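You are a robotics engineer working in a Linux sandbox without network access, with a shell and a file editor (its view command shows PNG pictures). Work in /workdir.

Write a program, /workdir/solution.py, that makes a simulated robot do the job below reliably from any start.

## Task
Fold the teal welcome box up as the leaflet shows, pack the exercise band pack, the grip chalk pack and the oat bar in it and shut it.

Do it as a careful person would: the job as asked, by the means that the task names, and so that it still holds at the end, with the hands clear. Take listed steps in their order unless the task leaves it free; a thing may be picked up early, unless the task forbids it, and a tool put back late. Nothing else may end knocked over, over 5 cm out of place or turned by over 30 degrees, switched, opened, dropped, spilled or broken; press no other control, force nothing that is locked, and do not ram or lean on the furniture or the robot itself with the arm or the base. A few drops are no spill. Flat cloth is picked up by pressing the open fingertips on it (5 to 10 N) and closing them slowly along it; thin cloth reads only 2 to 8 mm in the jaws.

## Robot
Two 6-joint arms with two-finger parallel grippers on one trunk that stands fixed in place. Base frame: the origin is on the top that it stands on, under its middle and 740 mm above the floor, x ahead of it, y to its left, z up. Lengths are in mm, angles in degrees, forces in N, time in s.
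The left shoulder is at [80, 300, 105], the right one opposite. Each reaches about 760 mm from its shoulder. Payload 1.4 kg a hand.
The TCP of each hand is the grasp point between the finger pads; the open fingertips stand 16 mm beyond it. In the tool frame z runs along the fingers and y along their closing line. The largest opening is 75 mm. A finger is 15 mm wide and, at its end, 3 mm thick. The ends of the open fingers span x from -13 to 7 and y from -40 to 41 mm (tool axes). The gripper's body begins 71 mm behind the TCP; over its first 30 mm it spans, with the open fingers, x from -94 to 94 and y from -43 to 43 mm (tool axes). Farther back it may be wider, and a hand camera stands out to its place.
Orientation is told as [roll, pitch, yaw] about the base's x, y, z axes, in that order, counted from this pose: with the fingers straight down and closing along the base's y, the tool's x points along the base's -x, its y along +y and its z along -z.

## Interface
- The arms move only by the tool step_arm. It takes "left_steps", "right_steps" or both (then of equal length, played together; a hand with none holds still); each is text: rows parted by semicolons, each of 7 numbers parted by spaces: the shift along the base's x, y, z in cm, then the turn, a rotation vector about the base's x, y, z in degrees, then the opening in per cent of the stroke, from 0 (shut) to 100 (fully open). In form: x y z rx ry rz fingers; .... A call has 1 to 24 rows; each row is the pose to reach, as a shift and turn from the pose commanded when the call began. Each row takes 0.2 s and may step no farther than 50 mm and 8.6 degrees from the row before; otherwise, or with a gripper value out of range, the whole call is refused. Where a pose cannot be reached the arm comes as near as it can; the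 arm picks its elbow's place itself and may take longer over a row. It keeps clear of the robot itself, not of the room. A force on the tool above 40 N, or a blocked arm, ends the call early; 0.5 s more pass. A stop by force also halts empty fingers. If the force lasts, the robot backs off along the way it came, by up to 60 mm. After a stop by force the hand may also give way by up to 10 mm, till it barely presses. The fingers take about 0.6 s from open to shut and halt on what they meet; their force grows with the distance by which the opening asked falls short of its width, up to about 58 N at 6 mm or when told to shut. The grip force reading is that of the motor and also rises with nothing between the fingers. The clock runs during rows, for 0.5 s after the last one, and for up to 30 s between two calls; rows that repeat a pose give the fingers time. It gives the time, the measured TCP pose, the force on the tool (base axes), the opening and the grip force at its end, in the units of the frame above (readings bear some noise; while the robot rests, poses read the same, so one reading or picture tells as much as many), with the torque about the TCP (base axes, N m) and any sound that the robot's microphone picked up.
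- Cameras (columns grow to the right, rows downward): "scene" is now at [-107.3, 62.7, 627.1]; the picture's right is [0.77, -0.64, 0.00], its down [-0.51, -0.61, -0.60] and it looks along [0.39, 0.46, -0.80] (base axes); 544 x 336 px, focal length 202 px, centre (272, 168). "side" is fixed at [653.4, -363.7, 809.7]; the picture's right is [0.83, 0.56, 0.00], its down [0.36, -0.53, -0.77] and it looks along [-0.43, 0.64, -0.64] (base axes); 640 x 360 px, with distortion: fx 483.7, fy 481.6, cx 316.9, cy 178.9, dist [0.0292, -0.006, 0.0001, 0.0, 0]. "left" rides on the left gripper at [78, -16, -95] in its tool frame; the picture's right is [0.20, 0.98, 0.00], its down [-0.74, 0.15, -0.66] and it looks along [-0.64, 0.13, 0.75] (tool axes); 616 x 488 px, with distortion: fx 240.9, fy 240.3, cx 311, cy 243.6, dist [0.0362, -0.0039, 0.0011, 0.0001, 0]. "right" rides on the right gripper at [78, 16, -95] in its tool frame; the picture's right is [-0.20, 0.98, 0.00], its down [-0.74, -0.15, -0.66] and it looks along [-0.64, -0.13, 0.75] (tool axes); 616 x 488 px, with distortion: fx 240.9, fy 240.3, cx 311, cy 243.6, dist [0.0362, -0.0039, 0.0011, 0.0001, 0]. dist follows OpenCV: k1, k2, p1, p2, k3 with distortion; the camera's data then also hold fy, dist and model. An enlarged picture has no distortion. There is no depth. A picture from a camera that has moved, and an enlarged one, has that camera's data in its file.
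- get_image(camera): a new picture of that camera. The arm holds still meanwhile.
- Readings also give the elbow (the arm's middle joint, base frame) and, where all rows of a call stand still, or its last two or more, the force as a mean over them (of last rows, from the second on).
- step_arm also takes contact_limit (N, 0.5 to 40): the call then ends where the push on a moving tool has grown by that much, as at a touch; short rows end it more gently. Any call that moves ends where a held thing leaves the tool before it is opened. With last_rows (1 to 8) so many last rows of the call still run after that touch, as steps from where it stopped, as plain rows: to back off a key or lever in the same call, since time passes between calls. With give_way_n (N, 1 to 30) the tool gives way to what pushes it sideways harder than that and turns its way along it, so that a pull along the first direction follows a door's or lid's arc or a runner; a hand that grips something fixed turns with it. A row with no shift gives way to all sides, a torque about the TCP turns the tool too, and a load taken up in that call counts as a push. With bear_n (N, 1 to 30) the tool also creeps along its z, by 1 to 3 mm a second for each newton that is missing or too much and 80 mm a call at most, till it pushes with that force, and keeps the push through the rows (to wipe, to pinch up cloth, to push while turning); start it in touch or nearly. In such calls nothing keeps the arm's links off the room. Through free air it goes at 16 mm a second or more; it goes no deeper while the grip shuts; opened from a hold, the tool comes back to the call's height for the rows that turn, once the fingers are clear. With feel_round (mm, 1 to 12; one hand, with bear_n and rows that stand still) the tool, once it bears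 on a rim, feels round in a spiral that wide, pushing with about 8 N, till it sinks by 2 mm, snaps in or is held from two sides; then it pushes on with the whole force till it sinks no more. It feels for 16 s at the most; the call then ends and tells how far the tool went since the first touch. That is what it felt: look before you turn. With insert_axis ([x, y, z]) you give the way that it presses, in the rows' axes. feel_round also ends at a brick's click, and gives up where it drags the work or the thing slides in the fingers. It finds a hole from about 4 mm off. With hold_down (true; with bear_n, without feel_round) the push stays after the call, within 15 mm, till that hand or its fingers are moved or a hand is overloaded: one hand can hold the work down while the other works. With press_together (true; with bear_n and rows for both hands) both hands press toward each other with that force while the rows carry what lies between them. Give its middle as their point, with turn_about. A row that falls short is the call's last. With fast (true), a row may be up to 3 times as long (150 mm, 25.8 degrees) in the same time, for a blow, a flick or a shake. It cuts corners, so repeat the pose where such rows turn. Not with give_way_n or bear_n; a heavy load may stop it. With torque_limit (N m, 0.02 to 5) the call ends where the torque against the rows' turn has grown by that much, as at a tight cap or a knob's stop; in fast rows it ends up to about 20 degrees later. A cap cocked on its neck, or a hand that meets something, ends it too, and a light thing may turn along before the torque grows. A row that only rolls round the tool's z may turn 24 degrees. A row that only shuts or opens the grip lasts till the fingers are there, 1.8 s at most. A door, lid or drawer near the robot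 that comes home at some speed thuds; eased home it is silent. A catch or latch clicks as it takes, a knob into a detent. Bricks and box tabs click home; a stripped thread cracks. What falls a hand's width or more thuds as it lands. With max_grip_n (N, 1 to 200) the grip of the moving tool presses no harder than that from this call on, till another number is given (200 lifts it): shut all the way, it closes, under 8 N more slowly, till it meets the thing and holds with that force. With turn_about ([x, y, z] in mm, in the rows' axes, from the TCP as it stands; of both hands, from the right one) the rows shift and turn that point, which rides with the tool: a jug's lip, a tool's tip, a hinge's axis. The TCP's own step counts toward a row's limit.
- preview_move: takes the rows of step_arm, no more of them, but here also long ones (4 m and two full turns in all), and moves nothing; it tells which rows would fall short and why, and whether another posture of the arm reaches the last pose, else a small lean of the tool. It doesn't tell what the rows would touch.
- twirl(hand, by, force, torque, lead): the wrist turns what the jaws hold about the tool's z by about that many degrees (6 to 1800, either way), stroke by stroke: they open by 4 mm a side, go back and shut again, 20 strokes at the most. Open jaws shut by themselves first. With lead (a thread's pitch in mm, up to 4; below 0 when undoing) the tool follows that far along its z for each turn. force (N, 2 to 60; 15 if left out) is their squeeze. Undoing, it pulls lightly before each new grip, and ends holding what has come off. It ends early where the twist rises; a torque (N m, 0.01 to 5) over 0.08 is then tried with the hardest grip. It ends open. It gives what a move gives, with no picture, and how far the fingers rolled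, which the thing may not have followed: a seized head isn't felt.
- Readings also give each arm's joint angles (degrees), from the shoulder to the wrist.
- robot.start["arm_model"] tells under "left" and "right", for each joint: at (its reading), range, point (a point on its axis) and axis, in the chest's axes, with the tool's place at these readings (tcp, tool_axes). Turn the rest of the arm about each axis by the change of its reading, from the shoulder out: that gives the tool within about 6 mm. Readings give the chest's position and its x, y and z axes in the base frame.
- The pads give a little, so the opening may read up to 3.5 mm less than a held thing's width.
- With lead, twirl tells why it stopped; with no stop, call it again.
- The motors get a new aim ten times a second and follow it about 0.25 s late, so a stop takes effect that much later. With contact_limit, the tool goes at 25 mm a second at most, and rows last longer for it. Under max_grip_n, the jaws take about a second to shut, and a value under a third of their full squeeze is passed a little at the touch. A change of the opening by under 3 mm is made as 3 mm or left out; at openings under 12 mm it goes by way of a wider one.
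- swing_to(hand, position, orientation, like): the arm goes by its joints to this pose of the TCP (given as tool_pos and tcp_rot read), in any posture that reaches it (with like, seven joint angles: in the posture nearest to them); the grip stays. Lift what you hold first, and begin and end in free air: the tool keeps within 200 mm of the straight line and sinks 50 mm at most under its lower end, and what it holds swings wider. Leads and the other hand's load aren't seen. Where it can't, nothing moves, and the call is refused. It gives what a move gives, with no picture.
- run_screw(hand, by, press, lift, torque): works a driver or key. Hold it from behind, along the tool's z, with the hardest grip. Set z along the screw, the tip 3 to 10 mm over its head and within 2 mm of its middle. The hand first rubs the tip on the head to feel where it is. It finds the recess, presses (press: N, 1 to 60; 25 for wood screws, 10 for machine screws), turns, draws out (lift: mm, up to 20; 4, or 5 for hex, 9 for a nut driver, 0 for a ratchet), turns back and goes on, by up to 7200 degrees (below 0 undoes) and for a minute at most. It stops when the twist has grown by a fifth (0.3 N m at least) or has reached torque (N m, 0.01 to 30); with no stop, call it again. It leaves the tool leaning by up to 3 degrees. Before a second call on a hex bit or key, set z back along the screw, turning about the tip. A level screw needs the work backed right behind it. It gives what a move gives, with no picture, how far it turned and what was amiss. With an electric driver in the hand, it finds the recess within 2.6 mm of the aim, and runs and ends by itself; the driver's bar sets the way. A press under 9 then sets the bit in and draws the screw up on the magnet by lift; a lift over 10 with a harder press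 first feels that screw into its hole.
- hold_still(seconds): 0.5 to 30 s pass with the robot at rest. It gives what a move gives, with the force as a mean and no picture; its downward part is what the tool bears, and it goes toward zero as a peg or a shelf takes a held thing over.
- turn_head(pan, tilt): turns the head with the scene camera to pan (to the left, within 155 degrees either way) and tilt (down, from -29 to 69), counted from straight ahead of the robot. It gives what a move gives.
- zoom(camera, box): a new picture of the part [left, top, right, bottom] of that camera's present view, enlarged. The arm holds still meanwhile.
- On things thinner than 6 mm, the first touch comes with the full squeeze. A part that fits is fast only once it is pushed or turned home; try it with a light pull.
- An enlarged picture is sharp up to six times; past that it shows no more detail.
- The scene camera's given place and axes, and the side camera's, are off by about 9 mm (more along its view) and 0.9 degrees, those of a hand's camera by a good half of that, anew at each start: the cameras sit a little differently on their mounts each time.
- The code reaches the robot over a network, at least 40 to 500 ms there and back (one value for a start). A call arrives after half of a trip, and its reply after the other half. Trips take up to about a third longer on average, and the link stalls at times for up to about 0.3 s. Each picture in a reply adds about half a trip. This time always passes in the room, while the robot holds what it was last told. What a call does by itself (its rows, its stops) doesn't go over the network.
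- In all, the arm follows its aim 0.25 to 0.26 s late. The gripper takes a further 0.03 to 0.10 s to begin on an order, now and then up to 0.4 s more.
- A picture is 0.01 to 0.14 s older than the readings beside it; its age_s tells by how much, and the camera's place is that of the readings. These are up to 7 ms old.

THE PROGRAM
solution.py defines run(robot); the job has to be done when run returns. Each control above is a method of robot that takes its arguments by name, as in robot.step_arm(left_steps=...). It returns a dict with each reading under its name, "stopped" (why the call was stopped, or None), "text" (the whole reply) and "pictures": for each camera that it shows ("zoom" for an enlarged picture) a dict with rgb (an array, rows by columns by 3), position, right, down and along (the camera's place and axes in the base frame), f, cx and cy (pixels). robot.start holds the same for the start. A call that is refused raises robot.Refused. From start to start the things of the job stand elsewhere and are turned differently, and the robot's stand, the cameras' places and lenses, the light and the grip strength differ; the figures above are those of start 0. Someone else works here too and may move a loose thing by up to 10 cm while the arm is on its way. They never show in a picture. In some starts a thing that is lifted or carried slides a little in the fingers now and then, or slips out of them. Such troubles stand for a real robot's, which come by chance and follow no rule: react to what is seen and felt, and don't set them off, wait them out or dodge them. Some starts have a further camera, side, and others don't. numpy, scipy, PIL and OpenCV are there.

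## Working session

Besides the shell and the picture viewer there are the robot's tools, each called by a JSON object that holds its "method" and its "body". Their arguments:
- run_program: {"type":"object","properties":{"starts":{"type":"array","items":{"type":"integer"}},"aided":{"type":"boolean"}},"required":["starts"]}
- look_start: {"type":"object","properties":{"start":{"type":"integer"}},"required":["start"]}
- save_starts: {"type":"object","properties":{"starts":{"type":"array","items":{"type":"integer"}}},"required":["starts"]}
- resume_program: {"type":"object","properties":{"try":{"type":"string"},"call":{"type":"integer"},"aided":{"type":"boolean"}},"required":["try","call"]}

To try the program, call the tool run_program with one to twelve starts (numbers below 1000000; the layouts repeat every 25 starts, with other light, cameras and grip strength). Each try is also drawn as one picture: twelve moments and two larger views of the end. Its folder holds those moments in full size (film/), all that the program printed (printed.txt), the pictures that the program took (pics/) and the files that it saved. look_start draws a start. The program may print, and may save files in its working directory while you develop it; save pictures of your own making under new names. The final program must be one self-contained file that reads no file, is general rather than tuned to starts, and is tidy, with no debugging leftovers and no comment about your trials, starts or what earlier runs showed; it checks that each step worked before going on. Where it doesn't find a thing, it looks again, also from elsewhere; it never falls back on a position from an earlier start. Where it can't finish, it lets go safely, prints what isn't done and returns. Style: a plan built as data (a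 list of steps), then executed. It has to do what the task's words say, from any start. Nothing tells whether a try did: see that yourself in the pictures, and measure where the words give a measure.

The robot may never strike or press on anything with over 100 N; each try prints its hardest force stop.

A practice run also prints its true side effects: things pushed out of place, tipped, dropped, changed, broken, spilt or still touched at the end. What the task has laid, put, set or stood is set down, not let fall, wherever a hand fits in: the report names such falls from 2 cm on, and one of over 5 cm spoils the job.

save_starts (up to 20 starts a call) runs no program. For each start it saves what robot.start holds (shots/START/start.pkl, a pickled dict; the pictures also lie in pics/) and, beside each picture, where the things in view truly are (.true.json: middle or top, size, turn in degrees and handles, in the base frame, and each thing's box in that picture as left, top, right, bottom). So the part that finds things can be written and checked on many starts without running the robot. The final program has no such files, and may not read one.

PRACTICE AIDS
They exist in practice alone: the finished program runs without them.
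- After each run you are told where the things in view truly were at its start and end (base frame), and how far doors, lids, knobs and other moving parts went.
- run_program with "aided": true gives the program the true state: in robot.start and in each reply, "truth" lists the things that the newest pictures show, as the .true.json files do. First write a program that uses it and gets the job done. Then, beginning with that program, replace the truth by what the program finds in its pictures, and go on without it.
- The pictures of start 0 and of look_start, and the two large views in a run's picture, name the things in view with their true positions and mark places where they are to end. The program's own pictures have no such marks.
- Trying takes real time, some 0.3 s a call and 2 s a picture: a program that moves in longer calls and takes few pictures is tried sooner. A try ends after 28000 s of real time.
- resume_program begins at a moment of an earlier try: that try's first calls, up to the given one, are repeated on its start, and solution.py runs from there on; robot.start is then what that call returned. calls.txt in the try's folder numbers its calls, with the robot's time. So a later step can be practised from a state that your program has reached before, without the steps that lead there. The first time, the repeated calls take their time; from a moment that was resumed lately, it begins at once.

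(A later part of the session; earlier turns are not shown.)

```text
                                                                                                                                                                                                                                                                                                                                                                                                                                                                                                                                                                                                                                                                                                                                                                                                                                                                                                                                                                                                                                                                                                                                                                                                                                                                                                                                                                                                                                                                                                                                                                                                                                                                                                                                                                                                                                                                                                                                                                                                                                                                                                   
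INJ#152 back low | INJ#235 right front ear | retry#249 the right front ear is not folded far enough | INJ#306 left roll140 | retry#311 inj | retry#345 the side wall does not go home | retry#376 the side wall does not go home | retry#406 the side wall does not go home | FAILED 6 roll the left wall over
box 277,-4,2 y-7 t0 bw?=78 fw?=84 lbe?=93 lfe=93 liw=21 low=52 lwt=55 rbe=95 rfe=93 exerc [ 30. 503.  17.] y116 t0 grip  [113. 537.  17.] y112 t0 oat b [192. 569.  16.] y109 t0

start 54: the program ran to its end; ended at 1218 s after 532 calls; force stops 1, the hardest at 40 N; side effects: none; picture: runs/073_start54/film.png
truly, at the start (base frame, mm): teal welcome box middle [201.0, 206.0, 2.0], turned 94.0 degrees; exercise band pack middle [58.0, 532.0, 17.0], turned 112.0 degrees; teal welcome box inside top [197.0, 206.0, 3.0], turned 94.0 degrees; grip chalk pack middle [143.0, 560.0, 17.0], turned 108.0 degrees; oat bar middle [224.0, 586.0, 16.0], turned 105.0 degrees; teal welcome box right front ear middle [275.0, 320.0, 2.0], turned to -0.0 degrees (shut 90.0, open 0.0); teal welcome box front wall middle [283.0, 212.0, 2.0], turned to 0.0 degrees (shut 90.0, open 0.0); teal welcome box right outer wall middle [193.0, 323.0, 2.0], turned to -0.0 degrees (shut 90.0, open 0.0); teal welcome box right wall top middle [191.0, 356.0, 2.0], turned to 0.0 degrees (shut 90.0, open 0.0); teal welcome box left front ear middle [289.0, 103.0, 2.0], turned to -0.0 degrees (shut 90.0, open 0.0); teal welcome box right inner wall middle [189.0, 387.0, 2.0], turned to 0.0 degrees (shut 90.0, open 0.0); teal welcome box left outer wall middle [209.0, 89.0, 2.0], turned to -0.0 degrees (shut 90.0, open 0.0); teal welcome box right back ear middle [112.0, 309.0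, 2.0], turned to 0.0 degrees (shut 90.0, open 0.0); teal welcome box back wall middle [118.0, 201.0, 2.0], turned to -0.0 degrees (shut 90.0, open 0.0); teal welcome box left wall top middle [211.0, 57.0, 2.0], turned to 0.0 degrees (shut 90.0, open 0.0); teal welcome box left inner wall middle [213.0, 25.0, 2.0], turned to 0.0 degrees (shut 90.0, open 0.0)
truly, at the end (base frame, mm): teal welcome box middle [285.0, 12.0, 2.0], turned -85.0 degrees; exercise band pack middle [58.0, 532.0, 17.0], turned 112.0 degrees; teal welcome box inside top [289.0, 13.0, 3.0], turned -85.0 degrees; grip chalk pack middle [143.0, 560.0, 17.0], turned 108.0 degrees; oat bar middle [224.0, 586.0, 16.0], turned 105.0 degrees; teal welcome box right wall top middle [295.0, -113.0, 48.0], turned to 56.7 degrees (shut 90.0, open 0.0); teal welcome box right inner wall middle [294.0, -94.0, 73.0], turned to 26.0 degrees (shut 90.0, open 0.0); teal welcome box left wall top middle [279.0, 97.0, 60.0], turned to 87.4 degrees (shut 90.0, open 0.0); teal welcome box right outer wall middle [294.0, -95.0, 23.0], turned to 48.0 degrees (shut 90.0, open 0.0); teal welcome box left lid wing middle [332.0, 115.0, 113.0], turned to 0.1 degrees (shut 90.0, open 0.0); teal welcome box left outer wall middle [278.0, 101.0, 31.0], turned to 89.5 degrees (shut 90.0, open 0.0); welcome box board middle [148.0, 561.0, 4.0], turned 108.0 degrees; teal welcome box left front ear middle [249.0, 95.0, 29.0], turned to 89.5 degrees (shut 90.0, open 0.0); teal welcome box left inner wall middle [279.0, 94.0, 31.0], turned to 91.9 degrees (shut 90.0, open 0.0); teal welcome box left back ear middle [309.0, 100.0, 29.0], turned to 89.5 degrees (shut 90.0, open 0.0); teal welcome box right front ear middle [262.0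, -73.0, 29.0], turned to 95.0 degrees (shut 90.0, open 0.0)
truly, parts that move: teal welcome box right front ear turns from 90 (shut) to 0 (open) degrees: -0 at the start, -8.8 to 159.3 on the way, 95 at the end; teal welcome box front wall turns from 90 (shut) to 0 (open) degrees: 0 at the start, 0 to 140.6 on the way, 90.4 at the end; teal welcome box right outer wall turns from 90 (shut) to 0 (open) degrees: -0 at the start, -0 to 90.5 on the way, 48 at the end; teal welcome box right wall top turns from 90 (shut) to 0 (open) degrees: 0 at the start, 0 to 98.5 on the way, 56.7 at the end; teal welcome box left front ear turns from 90 (shut) to 0 (open) degrees: -0 at the start, -8.8 to 157.9 on the way, 89.5 at the end; teal welcome box right inner wall turns from 90 (shut) to 0 (open) degrees: 0 at the start, 0 to 50.2 on the way, 26 at the end; teal welcome box left outer wall turns from 90 (shut) to 0 (open) degrees: -0 at the start, -0.5 to 90.6 on the way, 89.5 at the end; teal welcome box right back ear turns from 90 (shut) to 0 (open) degrees: 0 at the start, -0.6 to 158.5 on the way, 94.7 at the end
                                                                                                                                                                                                                                                                                                                                                                                                                                                                                                                                                                                                                                                                                                                                                                                                                                                                                                                                                                                                                                                                                                                                                                                                                                                                                                                   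                                                                                                                                                                                                                                                                                                                                                                                                                                                                                                                                                                                                                                                                                                    
INJ#176 back bent | retry#183 inj | INJ#249 left front ear | retry#264 the left front ear is not folded far enough | INJ#352 left roll172 | retry#358 inj | INJ#432 right roll155 | retry#437 inj | retry#472 the side wall does not go home | retry#499 the side wall does not go home | retry#525 the side wall does not go home | FAILED 7 roll the right wall over
box 285,12,2 y5 t0 bw?=90 fw?=90 lbe=90 lfe=90 liw=92 low=90 lwt=87 rbe?=95 rfe=95 riw=26 row=48 rwt=57 exerc [ 58. 532.  17.] y112 t0 grip  [143. 560.  17.] y108 t0 oat b [224. 586.  16.] y105 t0

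start 55: the program ran to its end; ended at 633 s after 276 calls; force stops 0; side effects: none; picture: runs/073_start55/film.png
truly, at the start (base frame, mm): teal welcome box middle [226.0, 240.0, 2.0], turned 105.0 degrees; exercise band pack middle [10.0, 559.0, 17.0], turned 103.0 degrees; teal welcome box inside top [222.0, 239.0, 3.0], turned 105.0 degrees; grip chalk pack middle [99.0, 573.0, 17.0], turned 99.0 degrees; oat bar middle [183.0, 587.0, 16.0], turned 96.0 degrees; teal welcome box front wall middle [305.0, 262.0, 2.0], turned to 0.0 degrees (shut 90.0, open 0.0); teal welcome box right front ear middle [275.0, 366.0, 2.0], turned to -0.0 degrees (shut 90.0, open 0.0); teal welcome box left front ear middle [333.0, 157.0, 2.0], turned to -0.0 degrees (shut 90.0, open 0.0); teal welcome box right outer wall middle [194.0, 353.0, 2.0], turned to -0.0 degrees (shut 90.0, open 0.0); teal welcome box left outer wall middle [257.0, 126.0, 2.0], turned to -0.0 degrees (shut 90.0, open 0.0); teal welcome box right wall top middle [186.0, 384.0, 2.0], turned to 0.0 degrees (shut 90.0, open 0.0); teal welcome box left wall top middle [265.0, 95.0, 2.0], turned to 0.0 degrees (shut 90.0, open 0.0); teal welcome box right inner wall middle [177.0, 415.0, 2.0], turned to 0.0 degrees (shut 90.0, open 0.0); teal welcome box left inner wall middle [274.0, 65.0, 2.0], turned to 0.0 degrees (shut 90.0, open 0.0); teal welcome box back wall middle [145.0, 218.0, 2.0], turned to -0.0 degrees (shut 90.0, open 0.0); teal welcome box right back ear middle [118.0, 323.0, 2.0], turned to 0.0 degrees (shut 90.0, open 0.0)
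truly, at the end (base frame, mm): teal welcome box middle [299.0, 11.0, 2.0], turned -180.0 degrees; exercise band pack middle [10.0, 559.0, 17.0], turned 103.0 degrees; teal welcome box inside top [299.0, 7.0, 3.0], turned -180.0 degrees; grip chalk pack middle [99.0, 573.0, 17.0], turned 99.0 degrees; oat bar middle [183.0, 587.0, 16.0], turned 96.0 degrees; teal welcome box tuck flap middle [301.0, -231.0, 2.0], turned to 0.2 degrees (shut 90.0, open 0.0); teal welcome box right lid wing middle [202.0, -155.0, 2.0], turned to 0.8 degrees (shut 90.0, open 0.0); teal welcome box lid middle [300.0, -154.0, 2.0], turned to 0.1 degrees (shut 90.0, open 0.0); teal welcome box left lid wing middle [398.0, -153.0, 2.0], turned to 0.4 degrees (shut 90.0, open 0.0); teal welcome box right front ear middle [190.0, 79.0, 25.0], turned to -0.0 degrees (shut 90.0, open 0.0); teal welcome box front wall middle [298.0, 80.0, 26.0], turned to 57.2 degrees (shut 90.0, open 0.0); teal welcome box right back ear middle [191.0, -72.0, 2.0], turned to 0.7 degrees (shut 90.0, open 0.0); welcome box board middle [104.0, 574.0, 4.0], turned 99.0 degrees; teal welcome box back wall middle [300.0, -72.0, 2.0], turned to -0.0 degrees (shut 90.0, open 0.0); teal welcome box left front ear middle [407.0, 81.0, 25.0], turned to 0.3 degrees (shut 90.0, open 0.0); teal welcome box left back ear middle [408.0, -70.0, 2.0], turned to 0.4 degrees (shut 90.0, open 0.0)
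truly, parts that move: teal welcome box front wall turns from 90 (shut) to 0 (open) degrees: 0 at the start, 0 to 113.6 on the way, 57.2 at the end; teal welcome box right front ear turns from 90 (shut) to 0 (open) degrees: -0 at the start, -0 to 0.3 on the way, -0 at the end; teal welcome box left front ear turns from 90 (shut) to 0 (open) degrees: -0 at the start, -0 to 0.3 on the way, 0.3 at the end; teal welcome box right outer wall turns from 90 (shut) to 0 (open) degrees: -0 at the start, -0.1 to 0.6 on the way, 0.2 at the end; teal welcome box left outer wall turns from 90 (shut) to 0 (open) degrees: -0 at the start, -1.3 to -0 on the way, -0.6 at the end; teal welcome box right wall top turns from 90 (shut) to 0 (open) degrees: 0 at the start, 0 to 0.1 on the way, 0.1 at the end; teal welcome box left wall top turns from 90 (shut) to 0 (open) degrees: 0 at the start, 0 to 0.1 on the way, -0 at the end; teal welcome box right inner wall turns from 90 (shut) to 0 (open) degrees: 0 at the start, 0 to 0.1 on the way, 0 at the end
                                                                                                                                                                                                                                                                                                                                                                                                                                                                                                                                                                                                                                                                                                                                                                                                                                                                                                                                                                                                                                                                                                                                                                                                                                                                                                                                                                                                     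                                                                                                                                                                                                                                                                                                                                                                                                                                                                                                                                                                                                                                                                                                                                                                                                                  
INJ#147 front short | retry#166 the back is not folded far enough | retry#205 the box does not come into place | retry#239 the box does not come into place | retry#273 the box does not come into place | FAILED 3 stand the front and back walls up
box 299,11,2 y-90 t0 fw=57 exerc [ 10. 559.  17.] y103 t0 grip  [ 99. 573.  17.] y99 t0 oat b [183. 587.  16.] y96 t0

start 56: the program ran to its end; ended at 1364 s after 558 calls; force stops 0; side effects: none; picture: runs/073_start56/film.png
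truly, at the start (base frame, mm): teal welcome box middle [237.0, 194.0, 2.0], turned 80.0 degrees; exercise band pack middle [33.0, 522.0, 17.0], turned 105.0 degrees; teal welcome box inside top [233.0, 195.0, 3.0], turned 80.0 degrees; grip chalk pack middle [121.0, 539.0, 17.0], turned 101.0 degrees; oat bar middle [205.0, 555.0, 16.0], turned 98.0 degrees; teal welcome box right front ear middle [336.0, 287.0, 2.0], turned to -0.0 degrees (shut 90.0, open 0.0); teal welcome box front wall middle [319.0, 180.0, 2.0], turned to -0.0 degrees (shut 90.0, open 0.0); teal welcome box right outer wall middle [257.0, 310.0, 2.0], turned to -0.0 degrees (shut 90.0, open 0.0); teal welcome box right wall top middle [263.0, 342.0, 2.0], turned to 0.0 degrees (shut 90.0, open 0.0); teal welcome box right inner wall middle [268.0, 373.0, 2.0], turned to 0.0 degrees (shut 90.0, open 0.0); teal welcome box right back ear middle [176.0, 315.0, 2.0], turned to 0.0 degrees (shut 90.0, open 0.0); teal welcome box left front ear middle [299.0, 73.0, 2.0], turned to -0.0 degrees (shut 90.0, open 0.0); teal welcome box back wall middle [155.0, 209.0, 2.0], turned to -0.0 degrees (shut 90.0, open 0.0); teal welcome box left outer wall middle [217.0, 79.0, 2.0], turned to -0.0 degrees (shut 90.0, open 0.0); teal welcome box right lid wing middle [92.0, 320.0, 2.0], turned to 0.0 degrees (shut 90.0, open 0.0); teal welcome box left wall top middle [212.0, 47.0, 2.0], turned to 0.0 degrees (shut 90.0, open 0.0)
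truly, at the end (base frame, mm): teal welcome box middle [271.0, 7.0, 2.0], turned -88.0 degrees; exercise band pack middle [33.0, 522.0, 17.0], turned 105.0 degrees; teal welcome box inside top [275.0, 7.0, 3.0], turned -88.0 degrees; grip chalk pack middle [121.0, 539.0, 17.0], turned 101.0 degrees; oat bar middle [205.0, 555.0, 16.0], turned 98.0 degrees; teal welcome box left lid wing middle [322.0, 107.0, 113.0], turned to 0.3 degrees (shut 90.0, open 0.0); welcome box board middle [126.0, 540.0, 4.0], turned 101.0 degrees; teal welcome box left wall top middle [267.0, 92.0, 60.0], turned to 89.1 degrees (shut 90.0, open 0.0); teal welcome box left outer wall middle [267.0, 96.0, 31.0], turned to 89.5 degrees (shut 90.0, open 0.0); teal welcome box left front ear middle [237.0, 91.0, 29.0], turned to 89.5 degrees (shut 90.0, open 0.0); teal welcome box left inner wall middle [268.0, 88.0, 31.0], turned to 90.2 degrees (shut 90.0, open 0.0); teal welcome box left back ear middle [298.0, 93.0, 29.0], turned to 89.5 degrees (shut 90.0, open 0.0); teal welcome box right wall top middle [275.0, -78.0, 60.0], turned to 89.6 degrees (shut 90.0, open 0.0); teal welcome box right outer wall middle [275.0, -81.0, 31.0], turned to 89.5 degrees (shut 90.0, open 0.0); teal welcome box right front ear middle [245.0, -79.0, 29.0], turned to 89.9 degrees (shut 90.0, open 0.0); teal welcome box right lid wing middle [330.0, -89.0, 113.0], turned to 0.2 degrees (shut 90.0, open 0.0)
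truly, parts that move: teal welcome box right front ear turns from 90 (shut) to 0 (open) degrees: -0 at the start, -8.1 to 159.7 on the way, 89.9 at the end; teal welcome box front wall turns from 90 (shut) to 0 (open) degrees: -0 at the start, -0 to 140.4 on the way, 90.6 at the end; teal welcome box right outer wall turns from 90 (shut) to 0 (open) degrees: -0 at the start, -0 to 90.7 on the way, 89.5 at the end; teal welcome box right wall top turns from 90 (shut) to 0 (open) degrees: 0 at the start, 0 to 98.4 on the way, 89.6 at the end; teal welcome box right inner wall turns from 90 (shut) to 0 (open) degrees: 0 at the start, 0 to 104.4 on the way, 89.7 at the end; teal welcome box right back ear turns from 90 (shut) to 0 (open) degrees: 0 at the start, 0 to 157.9 on the way, 89.8 at the end; teal welcome box left front ear turns from 90 (shut) to 0 (open) degrees: -0 at the start, -8.1 to 155.2 on the way, 89.5 at the end; teal welcome box back wall turns from 90 (shut) to 0 (open) degrees: -0 at the start, -0.2 to 133.6 on the way, 89.4 at the end
                                                                                                                                                                                                                                                                                                                                                                                                                                                                                                                                                                                                                                                                                                                                                                                                                                                                                                                                                                                                                                                                                                                                                                                                                                                                                                                                                                               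                                                                                                                                                                                                                                                                                                                                                                                                                                                                                                                                                                                                                                                                                         
INJ#186 back short | retry#195 the back is not folded far enough | INJ#255 left front ear | retry#269 the left front ear is not folded far enough | INJ#357 left roll155 | retry#362 inj | INJ#443 right roll140 | retry#448 inj | retry#483 the side wall does not go home | retry#509 the side wall does not go home
box 271,7,2 y2 t0 bw?=89 fw?=91 lbe=90 lfe=90 liw=90 low=90 lwt=89 rbe?=90 rfe=90 riw?=90 row=90 rwt=90 exerc [ 33. 522.  17.] y105 t0 grip  [121. 539.  17.] y101 t0 oat b [205. 555.  16.] y98 t0

start 57: the program ran to its end; ended at 938 s after 421 calls; force stops 0; side effects: none; picture: runs/073_start57/film.png
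truly, at the start (base frame, mm): teal welcome box middle [203.0, 163.0, 2.0], turned 90.0 degrees; exercise band pack middle [30.0, 480.0, 17.0], turned 93.0 degrees; teal welcome box inside top [199.0, 163.0, 3.0], turned 90.0 degrees; grip chalk pack middle [120.0, 479.0, 17.0], turned 89.0 degrees; oat bar middle [205.0, 478.0, 16.0], turned 86.0 degrees; teal welcome box right front ear middle [285.0, 271.0, 2.0], turned to -0.0 degrees (shut 90.0, open 0.0); teal welcome box front wall middle [286.0, 163.0, 2.0], turned to 0.0 degrees (shut 90.0, open 0.0); teal welcome box right outer wall middle [203.0, 280.0, 2.0], turned to -0.0 degrees (shut 90.0, open 0.0); teal welcome box right wall top middle [203.0, 313.0, 2.0], turned to 0.0 degrees (shut 90.0, open 0.0); teal welcome box right inner wall middle [204.0, 345.0, 2.0], turned to 0.0 degrees (shut 90.0, open 0.0); teal welcome box left front ear middle [285.0, 54.0, 2.0], turned to -0.0 degrees (shut 90.0, open 0.0); teal welcome box right back ear middle [122.0, 272.0, 2.0], turned to 0.0 degrees (shut 90.0, open 0.0); teal welcome box back wall middle [120.0, 163.0, 2.0], turned to -0.0 degrees (shut 90.0, open 0.0); teal welcome box left outer wall middle [203.0, 45.0, 2.0], turned to -0.0 degrees (shut 90.0, open 0.0); welcome box board middle [125.0, 479.0, 4.0], turned 89.0 degrees; teal welcome box left inner wall middle [203.0, -19.0, 2.0], turned to 0.0 degrees (shut 90.0, open 0.0)
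truly, at the end (base frame, mm): teal welcome box middle [260.0, 8.0, 2.0], turned -93.0 degrees; exercise band pack middle [30.0, 480.0, 17.0], turned 93.0 degrees; teal welcome box inside top [264.0, 7.0, 3.0], turned -93.0 degrees; grip chalk pack middle [120.0, 479.0, 17.0], turned 89.0 degrees; oat bar middle [205.0, 478.0, 16.0], turned 86.0 degrees; teal welcome box right inner wall middle [250.0, -174.0, 2.0], turned to -0.0 degrees (shut 90.0, open 0.0); welcome box board middle [125.0, 479.0, 4.0], turned 89.0 degrees; teal welcome box right wall top middle [252.0, -142.0, 2.0], turned to -0.0 degrees (shut 90.0, open 0.0); teal welcome box left wall top middle [266.0, 130.0, 51.0], turned to 57.0 degrees (shut 90.0, open 0.0); teal welcome box left inner wall middle [265.0, 107.0, 72.0], turned to 31.3 degrees (shut 90.0, open 0.0); teal welcome box left outer wall middle [265.0, 114.0, 25.0], turned to 52.0 degrees (shut 90.0, open 0.0); teal welcome box right outer wall middle [254.0, -110.0, 2.0], turned to 0.4 degrees (shut 90.0, open 0.0); teal welcome box left front ear middle [230.0, 93.0, 32.0], turned to 93.4 degrees (shut 90.0, open 0.0); teal welcome box right lid wing middle [329.0, -94.0, 111.0], turned to 0.2 degrees (shut 90.0, open 0.0); teal welcome box left lid wing middle [339.0, 102.0, 111.0], turned to 0.0 degrees (shut 90.0, open 0.0); teal welcome box left back ear middle [300.0, 89.0, 33.0], turned to 93.8 degrees (shut 90.0, open 0.0)
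truly, parts that move: teal welcome box right front ear turns from 90 (shut) to 0 (open) degrees: -0 at the start, -8.3 to 155.7 on the way, 92.5 at the end; teal welcome box front wall turns from 90 (shut) to 0 (open) degrees: 0 at the start, 0 to 140.5 on the way, 83.6 at the end; teal welcome box right outer wall turns from 90 (shut) to 0 (open) degrees: -0 at the start, -0 to 0.8 on the way, 0.4 at the end; teal welcome box right wall top turns from 90 (shut) to 0 (open) degrees: 0 at the start, 0 to 0 on the way, -0 at the end; teal welcome box right inner wall turns from 90 (shut) to 0 (open) degrees: 0 at the start, 0 to 0 on the way, -0 at the end; teal welcome box left front ear turns from 90 (shut) to 0 (open) degrees: -0 at the start, -8.3 to 156.7 on the way, 93.4 at the end; teal welcome box right back ear turns from 90 (shut) to 0 (open) degrees: 0 at the start, -1.1 to 158.1 on the way, 94.1 at the end; teal welcome box back wall turns from 90 (shut) to 0 (open) degrees: -0 at the start, -0.1 to 135 on the way, 78.6 at the end
                                                                                                                                                                                                                                                                                                                                                                                                                                                                                                                                                                                                                                                                                                                                                                                                                                                                                                                                                                                                                                                                                                                                                                                                                                                                                                                                                                                             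                                                                                                                                                                                                                                                                                                                                                                                                                                                                                                                                                                                                                                                                                                         
INJ#163 back low | INJ#242 right front ear | retry#257 the right front ear is not folded far enough | INJ#315 left roll140 | retry#320 inj | retry#351 the side wall does not go home | retry#383 the side wall does not go home | retry#413 the side wall does not go home | FAILED 6 roll the left wall over
box 260,8,2 y-3 t0 bw?=79 fw?=84 lbe=94 lfe=93 liw=31 low=52 lwt=57 rbe?=94 rfe?=92 exerc [ 30. 480.  17.] y93 t0 grip  [120. 479.  17.] y89 t0 oat b [205. 478.  16.] y86 t0
```

```bash
cd /workdir && ls && ls src old exp runs | head -150 && wc -l src/*.py && cat final.sh && cat mk.sh
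```

```text
__pycache__
exp
final.sh
mk.sh
old
pics
py
runs
shots
solution.py
src
start0
tmp
tools
exp:
calib.py
drop.py
e1.py
e10.py
e11.py
e12.py
e13.py
e14.py
e15.py
e16.py
e17.py
e18.py
e19.py
e2.py
e20.py
e21.py
e22.py
e23.py
e24.py
e3.py
e4.py
e5.py
e6.py
e7.py
e8.py
e9.py
full.py
inject.py
inject2.py
slow.py

old:
final_071.py
src_060
src_063
src_066
src_068
src_071
src_v1

runs:
002_start1
004_start10
005_start10
006_start0
007_start7
008_start17
008_start7
009_start0
010_start0
011_start0
012_start0
013_start0
014_start0
015_start0
016_start0
017_start0
018_start0
019_start0
020_start0
021_start0
022_start0
023_start0
024_start0
025_start0
026_start0
027_start0
028_start0
029_start0
030_start0
031_start0
032_start0
033_start0
034_start0
035_start0
036_start0
037_start0
038_start0
039_start0
040_start0
041_start0
042_start0
043_start0
044_start0
045_start0
046_start0
047_start0
048_start0
049_start0
050_start0
051_start0
052_start0
052_start1
052_start10
052_start7
053_start0
054_start0
055_start0
056_start0
057_start0
058_start0
059_start0
060_start0
061_start0
061_start2
061_start3
062_start1
062_start11
062_start2
062_start3
062_start4
062_start5
062_start6
062_start7
062_start8
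062_start9
063_start12
063_start2
063_start3
063_start5
063_start6
063_start7
064_start1
064_start10
064_start11
064_start12
064_start2
064_start3
064_start4
064_start5
064_start6
064_start7
064_start8
064_start9
065_start2
066_start2
067_start13
067_start14
067_start15
067_start16
067_start18
067_start19
067_start20
067_start21
067_start22
067_start23
067_start24
067_start25
068_start26
   109 src/a_geom.py
   287 src/b_arm.py
    29 src/box0.py
   367 src/c_vis.py
   253 src/d_cal.py
    70 src/dev.py
   100 src/e_act.py
   371 src/f_fold.py
   176 src/g_pack.py
   126 src/h_lid.py
   275 src/i_job.py
    94 src/lib0.py
    14 src/tips0.py
    37 src/vis0.py
  2308 total
#!/bin/bash
cd /workdir
cat src/[a-z]_*.py | grep -vP '^\s*(if least < 0: )?((look|seen|failed)\(self|print\((?!f?"))' > ${1:-solution.py}
python3 -m py_compile ${1:-solution.py}
#!/bin/bash
cd /workdir; cat src/[a-z]_*.py src/dev.py "$@" > solution.py && python3 -m py_compile solution.py
```

```bash
cd /workdir && cat src/f_fold.py
```

```text
# ------------------------------------------------------------------- folding

def other(hand):
    return "right" if hand == "left" else "left"


def ramp(a, start, end):
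    return float(np.clip((a - start) / (end - start), 0, 1))


def between(table, a):
    """The row of a table, less its first column, where that column is a."""
    table = np.array(table, float)
    return [np.interp(a, table[:, 0], column) for column in table.T[1:]]


def touching(name, folds, point, A):
    """Where shut fingertips with axes A touch the outer face of a panel, those axes, and the face's inward normal."""
    R, t = panel_pose(name, folds)
    n = R @ EZ
    return R @ vec(*point, 0) + t - n * (6.5 * abs(n @ A[:, 0]) + 3 * abs(n @ A[:, 1])), A, n


def leaning(ahead, inward, camera):
    """Axes of fingers that point so many degrees toward +x and -y, with the camera at a heading."""
    azimuth = heading([ahead, -inward])
    return pointing(azimuth, np.hypot(ahead, inward), camera + 90 - azimuth)


def beside(P, A, gap):
    """The middle of the jaws when the tip of the finger on the -y side is at P."""
    return P + A[:, 1] * np.sign(A[1, 1]) * gap / 2


FRONT_GRIP = leaning(0, 28, 90)
SIDE_GRIP = leaning(33, 0, 180)


class Folder(Hands):
    def pin(self, hand, P, A, force):
        """Hold the card down at P with the shut fingers."""
        arm = self.arms[hand]
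        self.use(hand)
        self.go_to(hand, P + 42 * EZ, A, 0)
        self.move(hand, (P + 10 * EZ, A))
        self.trim(hand)
        self.move(hand, (P + EZ, A), (P, A, 0, -6 * EZ), step=5)
        for _ in range(5):
            lack = force - self.reply[hand + "_ft_force"][2]
            if lack < 2:
                break
            self.play(**{hand: [(arm.aim, arm.grip, arm.push - min(lack, 6) * EZ)]})

    def unpin(self, hand, height=60):
        arm = self.arms[hand]
        p, R = arm.tip()
        self.play(**{hand: arm.line([(p, R), (p + EZ * 12, R), (p + EZ * height - R[:, 2] * [20, 20, 0], R)])})

    def sweep(self, hand, way, angles, force, most=12, chunk=3):
        """Lead the fingertips along way(angle), which gives their place, their axes, the direction
        in which the card resists, and perhaps their gap and a push across the way.

        Each push grows with the fingertips' lag in its direction."""
        def stiffness(direction):
            direction = self.keyed(P, A, 0, direction)[3]
            return 1 / (direction @ self.arms[hand].give() @ direction)

        parts, share = [angles[k:k + chunk] for k in range(0, len(angles), chunk)], 1.0
        for k, part in enumerate(parts + [angles[-1:]] * 3):
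            ways = [(*way(a), 0, 0)[:5] for a in part]
            stopped = self.move(hand, *[(P, A, gap, force * along + share * across) for P, A, along, gap, across in ways])
            P, A, along, _, across = ways[-1]
            lag = P - self.felt(hand)
            look(self,'sweep %d f%.1f s%.2f lag%.1f/%.1f'%(part[-1],force,share,lag@along,lag@unit(across) if np.any(across) else 0),[hand])
            if stopped:
                continue
            if k >= len(parts) - 1 and (lag @ along < 2 or force >= most):
                break
            force = float(np.clip(force + 0.8 * (lag @ along) * stiffness(along), 0, most))
            if np.any(across):
                share = float(np.clip(share + 0.6 * (lag @ across) * stiffness(unit(across)) / (across @ across), 0.5, 1.15))

    def follow(self, hand, way, angles):
        """Go along way(angle) without pushing."""
        self.move(hand, *[way(a)[:2] for a in angles])

    def carry(self, goal):
        """Take the box by its front wall and bring it toward goal (x, y, yaw), as far as a wrist can turn.

        Once the sides hold that wall upright, the jaws open only halfway, which keeps them off the packs."""
        start, turn, options = self.box.copy(), wrap(goal[2] - self.box[2]), []

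        def held(box, y, roll, z=37):
            return rot_z(box[2]) @ vec(-54, y, z) + [*box[:2], 0], pointing(box[2], 0, roll)

        for hand, y, roll, by in [(h, y, r, t) for h in HANDS for y in (-32, 32) for r in (0, 180) for t in (turn, turn - 360 * np.sign(turn))]:
            arm, way = self.arms[hand], []
            q, miss = arm.reach(*held(start, y, roll, 77))
            for t in np.linspace(0, 1, 19) if miss < 7 else ():
                box = start + vec(*(goal[:2] - start[:2]), by) * t
                q, miss = arm.solve(*held(box, y, roll), q)
                if miss > 1 or abs(q[5]) > 110 or min(self.clearance(hand, q), self.limb_room(hand, q, box)) < 15:
                    break
                way.append(box)
            if way:
                options.append((abs(wrap(goal[2] - way[-1][2])) + np.linalg.norm(goal[:2] - way[-1][:2]) + abs(by) / 100, hand, y, roll, way))
        if not options:
            raise Trouble("no hand reaches the front wall")
        _, hand, y, roll, way = min(options, key=lambda option: option[0])
        arm, (p, R) = self.arms[hand], held(start, y, roll, 22)
        aside = rot_z(start[2]) @ EX * min(0, 22 - 57.5 * cosd(self.folds["front"]))
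        wide, spring = (50, 0) if all(self.folds.get(h + " wall", 0) > 80 for h in HANDS) else (100, 10)
        self.go(hand, p + aside + 55 * EZ, R, wide)
        self.play(**{hand: arm.line([(p + aside, R), (p, R, 45), (p + 5 * EZ, R, 25), (p + 11 * EZ, R, 0), (p + 12 * EZ, R, 0)])})
        self.play(**{hand: arm.line([held(box, y, roll, 34) for box in way], 14, 5)})
        self.box = way[-1].copy()
        p, R = held(self.box, y, roll, 34)
        self.play(**{hand: arm.line([(p, R, g) for g in (20, 0.6 * wide, wide, wide)] + [(p - rot_z(self.box[2]) @ EX * spring + 50 * EZ, R)])})
        self.park(hand)

    def dwell(self, seconds):
        """A crease that is held bent for a while springs back less."""
        self.note(self.robot.hold_still(seconds=seconds))

    def lift_front(self):
        """Lift the overhanging end of the front wall, so that it stays partly up."""
        A = pointing(0, 60, 0)

        def way(a):
            R, t = panel_pose("front", {"front": a})
            return R @ vec(-93 - 8 * ramp(a, 30, 70), 66, -3 - 11 * ramp(a, 30, 0)) + t, A, R @ EZ

        self.use("left")
        self.go_to("left", vec(-138, 66, 25), A, 0)
        self.move("left", (vec(-132, 66, -20), A), (vec(-93, 66, -21), A))
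        look(self,'under',['left'])
        self.sweep("left", way, np.arange(3, 118, 6), 3, 8)
        self.move("left", *[way(a)[:2] for a in range(105, 34, -10)], (vec(-115, 60, 32), A))
        self.folds["front"] = 60

    def lift_lid(self):
        """Lift the overhanging tuck, so that the back wall rises with the lid and stays partly up."""
        A = pointing(180, 60, 180)

        def way(a):
            R, t = panel_pose("tuck", {"back": a, "lid": min(a, 10)})
            return R @ vec(252, 62, 6 * ramp(a, 20, 60) - 9) + t, pointing(180, *between([(0, 60), (70, 58), (120, 40)], a), 180), R @ EZ

        self.use("left")
        self.go_to("right", vec(292, 62, 25), A, 0)
        self.move("right", (vec(288, 62, -26), A), (vec(252, 62, -24), A))
        self.sweep("right", way, np.arange(0, 115, 6), 1, 3)
        self.dwell(3)
        self.move("right", *[way(a)[:2] for a in range(105, 34, -10)], (vec(230, 40, 80), A))
        self.folds["back"] = 60

    def wall_way(self, wall, a):
        A = pointing(0, 62, 0) if wall == "front" else pointing(180, *between([(70, 62), (135, 42)], a), 180)
        return touching(wall, {wall: a}, (-98, 18) if wall == "front" else (100, 0), A)

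    def bend_wall(self, wall, hand):
        """Bend a wall that is partly up over as far as it goes."""
        self.use("left")
        P, A, _ = self.wall_way(wall, 50)
        self.go_to(hand, P * [1.4, 1, 1], A, 0)
        self.sweep(hand, lambda a: self.wall_way(wall, a), np.arange(51, 136, 6), 3, 7)
        self.folds[wall] = 135

    def let_up(self, **walls):
        """Let the walls that the hands hold bent rise again."""
        rows = {}
        for hand, wall in walls.items():
            P, A, _ = self.wall_way(wall, 55)
            keys = [(self.felt(hand), self.wall_way(wall, 135)[1])] + [self.wall_way(wall, a)[:2] for a in range(125, 54, -10)]
            rows[hand] = self.arms[hand].line([self.keyed(*key) for key in keys + [(P * [1.4, 1, 1.2], A)]])
            self.folds[wall] = 80
        self.play(**rows)

    def ear_way(self, wall, e):
        leans = {"front": [(45, -45, 30, 0), (80, -56, 35, -4), (125, -58, 34, -4), (150, -70, 27, -10)],
                 "back": [(-15, -124, 38, 34), (0, -106, 41, 16), (25, -90, 42, 0), (50, -63, 45, -27), (80, -45, 43, -45), (100, -43, 43, -45), (130, -27, 45, -48)]}
        name = f"left {wall} ear"
        return touching(name, {wall: self.folds[wall], name: e}, (70 if wall == "back" else -70, 125), pointing(*between(leans[wall], e)))

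    def fold_ear(self, wall, hand, until=160, seconds=10):
        """Push an ear round and hold it overbent."""
        def way(e):
            return self.ear_way(wall, e)

        self.use(hand)
        name = f"{hand} {wall} ear"
        start = self.folds.get(name, 0) - 22
        P, A, _ = way(start)
        self.go_to(hand, P - A[:, 2] * 45, A, 0)
        self.move(hand, (P, A))
        self.sweep(hand, way, np.linspace(start + 10, until, int((until - start) / 9)), 1.5, 5, 4)
        self.dwell(seconds)
        self.follow(hand, way, range(until - 10, 59, -10))
        P, A, _ = way(60)
        self.move(hand, (P - A[:, 2] * 50, A))
        self.folds[name] = 88

    def hold_front(self, hand):
        """Pinch the front wall, which stands it upright."""
        self.use(hand)
        A, P = FRONT_GRIP, on_panel("front", self.folds, -88, 51, 1.5)
        self.go_to(hand, P + [-6, 0, 0] - A[:, 2] * 50, A, 44)
        self.move(hand, (P + [-6, 0, -3], A), (P + [-3, 0, -3], A, 30), (P + [0, 0, -3], A, 15), *[(vec(-54.5, 51, 33), A, 0)] * 3)
        if not 1 < self.gap(hand) < 5:
            raise Trouble("the front wall is not in the jaws")
        self.folds["front"] = 90

    def set_front(self, hand, height, force=0):
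        """Lift the box by the pinched front wall, or press it on the table."""
        self.use(hand)
        key = vec(-54, 51, 33 + height), FRONT_GRIP, 0
        self.move(hand, key, *[(*key, -f * EZ) for f in (force / 4, force / 2)], step=8)
        if force:
            self.move(hand, (*key, -force * EZ))

    def release(self, hand, gap=50, height=50):
        """Stop pressing, open the jaws and draw the hand back."""
        arm = self.arms[hand]
        p, R = arm.tip()
        self.play(**{hand: arm.line([(p, R), (p, R, min(gap / 0.75, max(25, arm.grip))), *[(p, R, gap / 0.75)] * 2])}, max_grip_n=200)
        self.play(**{hand: arm.line([(p, R, gap / 0.75), (p - R[:, 2] * height, R)])})

    def lid_corner(self, angle, away=0):
        """Jaws astride the lid, just above its crease, while the back wall stands at an angle."""
        A = rot(-EY * (angle - 90)) @ pointing(-90, 62, 90)
        return on_panel("lid", {"back": angle}, 127, 66, 1.5) - A[:, 2] * away, A

    def hold_back(self, hand):
        """Pinch the lid's lower corner, stand the back wall upright and press the box on the table."""
        self.use(hand)
        first = self.folds["back"]
        self.go_to(hand, *self.lid_corner(first, 70), 50)
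        self.move(hand, self.lid_corner(first))
        self.trim(hand)
        look(self,'astride',[hand])
        self.move(hand, *[(*self.lid_corner(first), gap) for gap in (30, 15, 0, 0)])
        look(self,'pinch',[hand])
        if not 1 < self.gap(hand) < 5:
            raise Trouble("the lid is not in the jaws")
        self.move(hand, *[self.lid_corner(a) for a in np.linspace(first, 90, 6)], *[(*self.lid_corner(90), 0, -f * EZ) for f in (3, 6)])
        look(self,'upright',[hand])
        self.folds["back"] = 90

    def rise_way(self, w):
        """The back of the inner finger lifts the free edge of the side's flap."""
        R, t = panel_pose("left wall", {"left wall": w})
        ahead, inward, gap, under, back = between([(0, -10, 50, 0, 12, 10), (30, -5, 45, 0, 12, 9), (60, 10, 30, 20, 10, 5), (88, 20, 20, 60, 9, 2.5)], w)
        A = leaning(ahead, inward, 180)
        return beside(R @ vec(-18 * ramp(w, 90, 40), 208 - under, -back) + t, A, gap), A, R @ EZ, gap

    def roll_way(self, a, wall=89, hug=0):
        """The inner finger rolls the inner wall over, while the outer finger comes to hold the outer wall.

        With a hug of 1, it holds that wall from the start."""
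        top = min(90, 0.62 * a)
        R, t = panel_pose("left inner", {"left wall": wall, "left top": top, "left inner": a - top})
        P = R @ vec(0, 198 + 6 * ramp(a, 60, 140) - 7 * hug * ramp(a, 145, 105), 0) + t + [-7 * ramp(a, 0, 80), 2.5 * max(0, cosd(a)), 0]
        ahead, inward, outer = between([(0, 20, 20, 150), (45, 28, 20, 116), (90, 33, 16, 104), (120, 33, 10, 93), (148, 33, 0, 90), (158, 33, 1, 89), (172, 33, 8, 89), (180, 33, 5, 89)], a)
        inward, outer = inward + 8 * hug * ramp(a, 135, 100), outer - hug * max(0, outer - 90)
        A, gap = leaning(ahead, inward, 180), min(70, (outer + 89 - wall - P[1]) / cosd(inward))
        return beside(P, A, gap), A, R @ EZ, gap

    def raise_side(self, hand):
        """Raise a side's flap. If it lies low, the other hand lifts the box, so that a finger gets under it."""
        start = max(9, self.folds.get(hand + " wall", 0) - 13)
        self.set_front(other(hand), 32 if start == 9 else 0)
        self.use(hand)
        P, A = self.rise_way(start)[:2]
        self.go_to(hand, P + [0, 35, 25], A, 0)
        self.move(hand, (P + [0, 30, 0], A))
        self.trim(hand)
        look(self,'before',[hand])
        self.move(hand, (P, A))
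        look(self,'under',[hand])
        self.set_front(other(hand), 0, 11)
        self.use(hand)
        look(self,'down',[hand])
        self.sweep(hand, self.rise_way, np.linspace(start + 3, 92, 16), 1.2, 2.5, 4)

    def regain_side(self, hand, curl):
        """Take hold of a flap that is partly rolled and has sprung outward, stand it up again and roll it home."""
        hug = ramp(curl, 60, 80)
        until = max(92, curl + 12)

        def way(t):
            P, A, n, gap = self.roll_way(curl + (until - curl) * ramp(t, 0.6 * hug, 1), hug=hug)
            lean, crease = EX * (self.folds[hand + " wall"] - 89) * (1 - t), vec(0, 88.3, 1.5)
            P, A = rot(lean) @ (beside(P, A, -gap) - crease) + crease, rot(lean * hug) @ A
            return beside(P, A, gap), A, rot(lean) @ ((1 - hug) * n - hug * EY), gap

        self.use(hand)
        P, A, n, gap = way(-0.2 + 0.1 * hug)
        self.go_to(hand, P - A[:, 2] * 45 - 5 * n, A, 72)
        self.move(hand, (P - 5 * n, A))
        look(self,'regain',[hand])
        self.sweep(hand, way, np.linspace(0, 1, 9), 2, 3)
        self.roll_home(hand, until, hug=hug)

    def roll_half(self, hand):
        self.use(hand)
        self.sweep(hand, self.roll_way, np.linspace(8, 92, 10), 2, 3, 5)

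    def ease_side(self, hand):
        """Let the outer wall lean out a little, so that the back wall can pass its edge."""
        self.use(hand)
        self.move(hand, *[(P, A, gap, 2.5 * n) for wall in (84, 79, 74) for P, A, n, gap in [self.roll_way(92, wall)]])

    def roll_home(self, hand, start=92, wall=89, hug=0):
        self.use(hand)
        for part in np.linspace(start + 2, 180, 18).reshape(-1, 3):
            keys = [(P, A, gap, 2.5 * ramp(a, 170, 130) * n) for a in part for P, A, n, gap in [self.roll_way(a, wall + (89 - wall) * ramp(a, 88, 108), hug)]]
            if self.move(hand, *keys):
                self.move(hand, keys[-1])
            look(self,'roll %d'%part[-1],[hand])
        for inward in (0, 10, 0, 12, 0):
            self.move(hand, *[(vec(-7, 85, 10), leaning(33, inward, 180), 0)] * 2, max_grip_n=200)
            look(self,'squeeze %d'%inward,[hand])
            if self.gap(hand) < 11 and not inward:
                break
        if not 7 < self.gap(hand) < 11:
            raise Trouble("the side wall does not go home")
        self.folds.update({hand + " wall": 90, hand + " top": 80, hand + " inner": 100})

    def clicked(self):
        return self.heard.count("click") >= 2

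    def seat_side(self, hand):
        """Slide the gently shut jaws down the side wall, which draws its tabs into their slots, and let go."""
        self.use(hand)
        arm, P, A = self.arms[hand], vec(-14, 85, 25), SIDE_GRIP
        if np.linalg.norm(self.felt(hand) - P) > 50:
            self.go_to(hand, P - A[:, 2] * 65, A, 36)
            self.move(hand, (P, A))
        for _ in range(3):
            self.move(hand, *[(self.felt(hand), A, 17)] * 2, (P, A), max_grip_n=200)
            look(self,'ajar',[hand])
            self.play(**{hand: [(arm.aim, 0, arm.push)]}, max_grip_n=3)
            for force in (4, 8, 12):
                self.move(hand, (P - 0.6 * force * EZ, A, 0, -force * EZ))
                look(self,'seat %d'%force,[hand])
                if self.clicked():
                    break
            self.move(hand, (self.felt(hand), A))
            if self.clicked():
                break
        self.move(hand, (self.felt(hand), A, 17), max_grip_n=200)
        self.release(hand, 40, 65)
        look(self,'let go',[hand])

    def press_side(self, hand):
        """Press on the top of a side wall till its tabs click home, which also squares the box."""
        self.use(hand)
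        A, P = leaning(22, 0, 90), vec(0, 83, 61)
        self.go_to(hand, P + [-12, 0, 29], A, 0)
        self.move(hand, (P + 9 * EZ, A))
        self.trim(hand)
        look(self,'above',[hand])
        for force in (4, 9, 15, 21):
            astray = (P - self.felt(hand)) * [1, 1, 0]
            self.move(hand, (P, A, 0, 0.4 * astray - force * EZ), step=5)
            look(self,'press %d'%force,[hand])
            if force >= 15 and self.clicked():
                break
        self.unpin(hand, 35)
```

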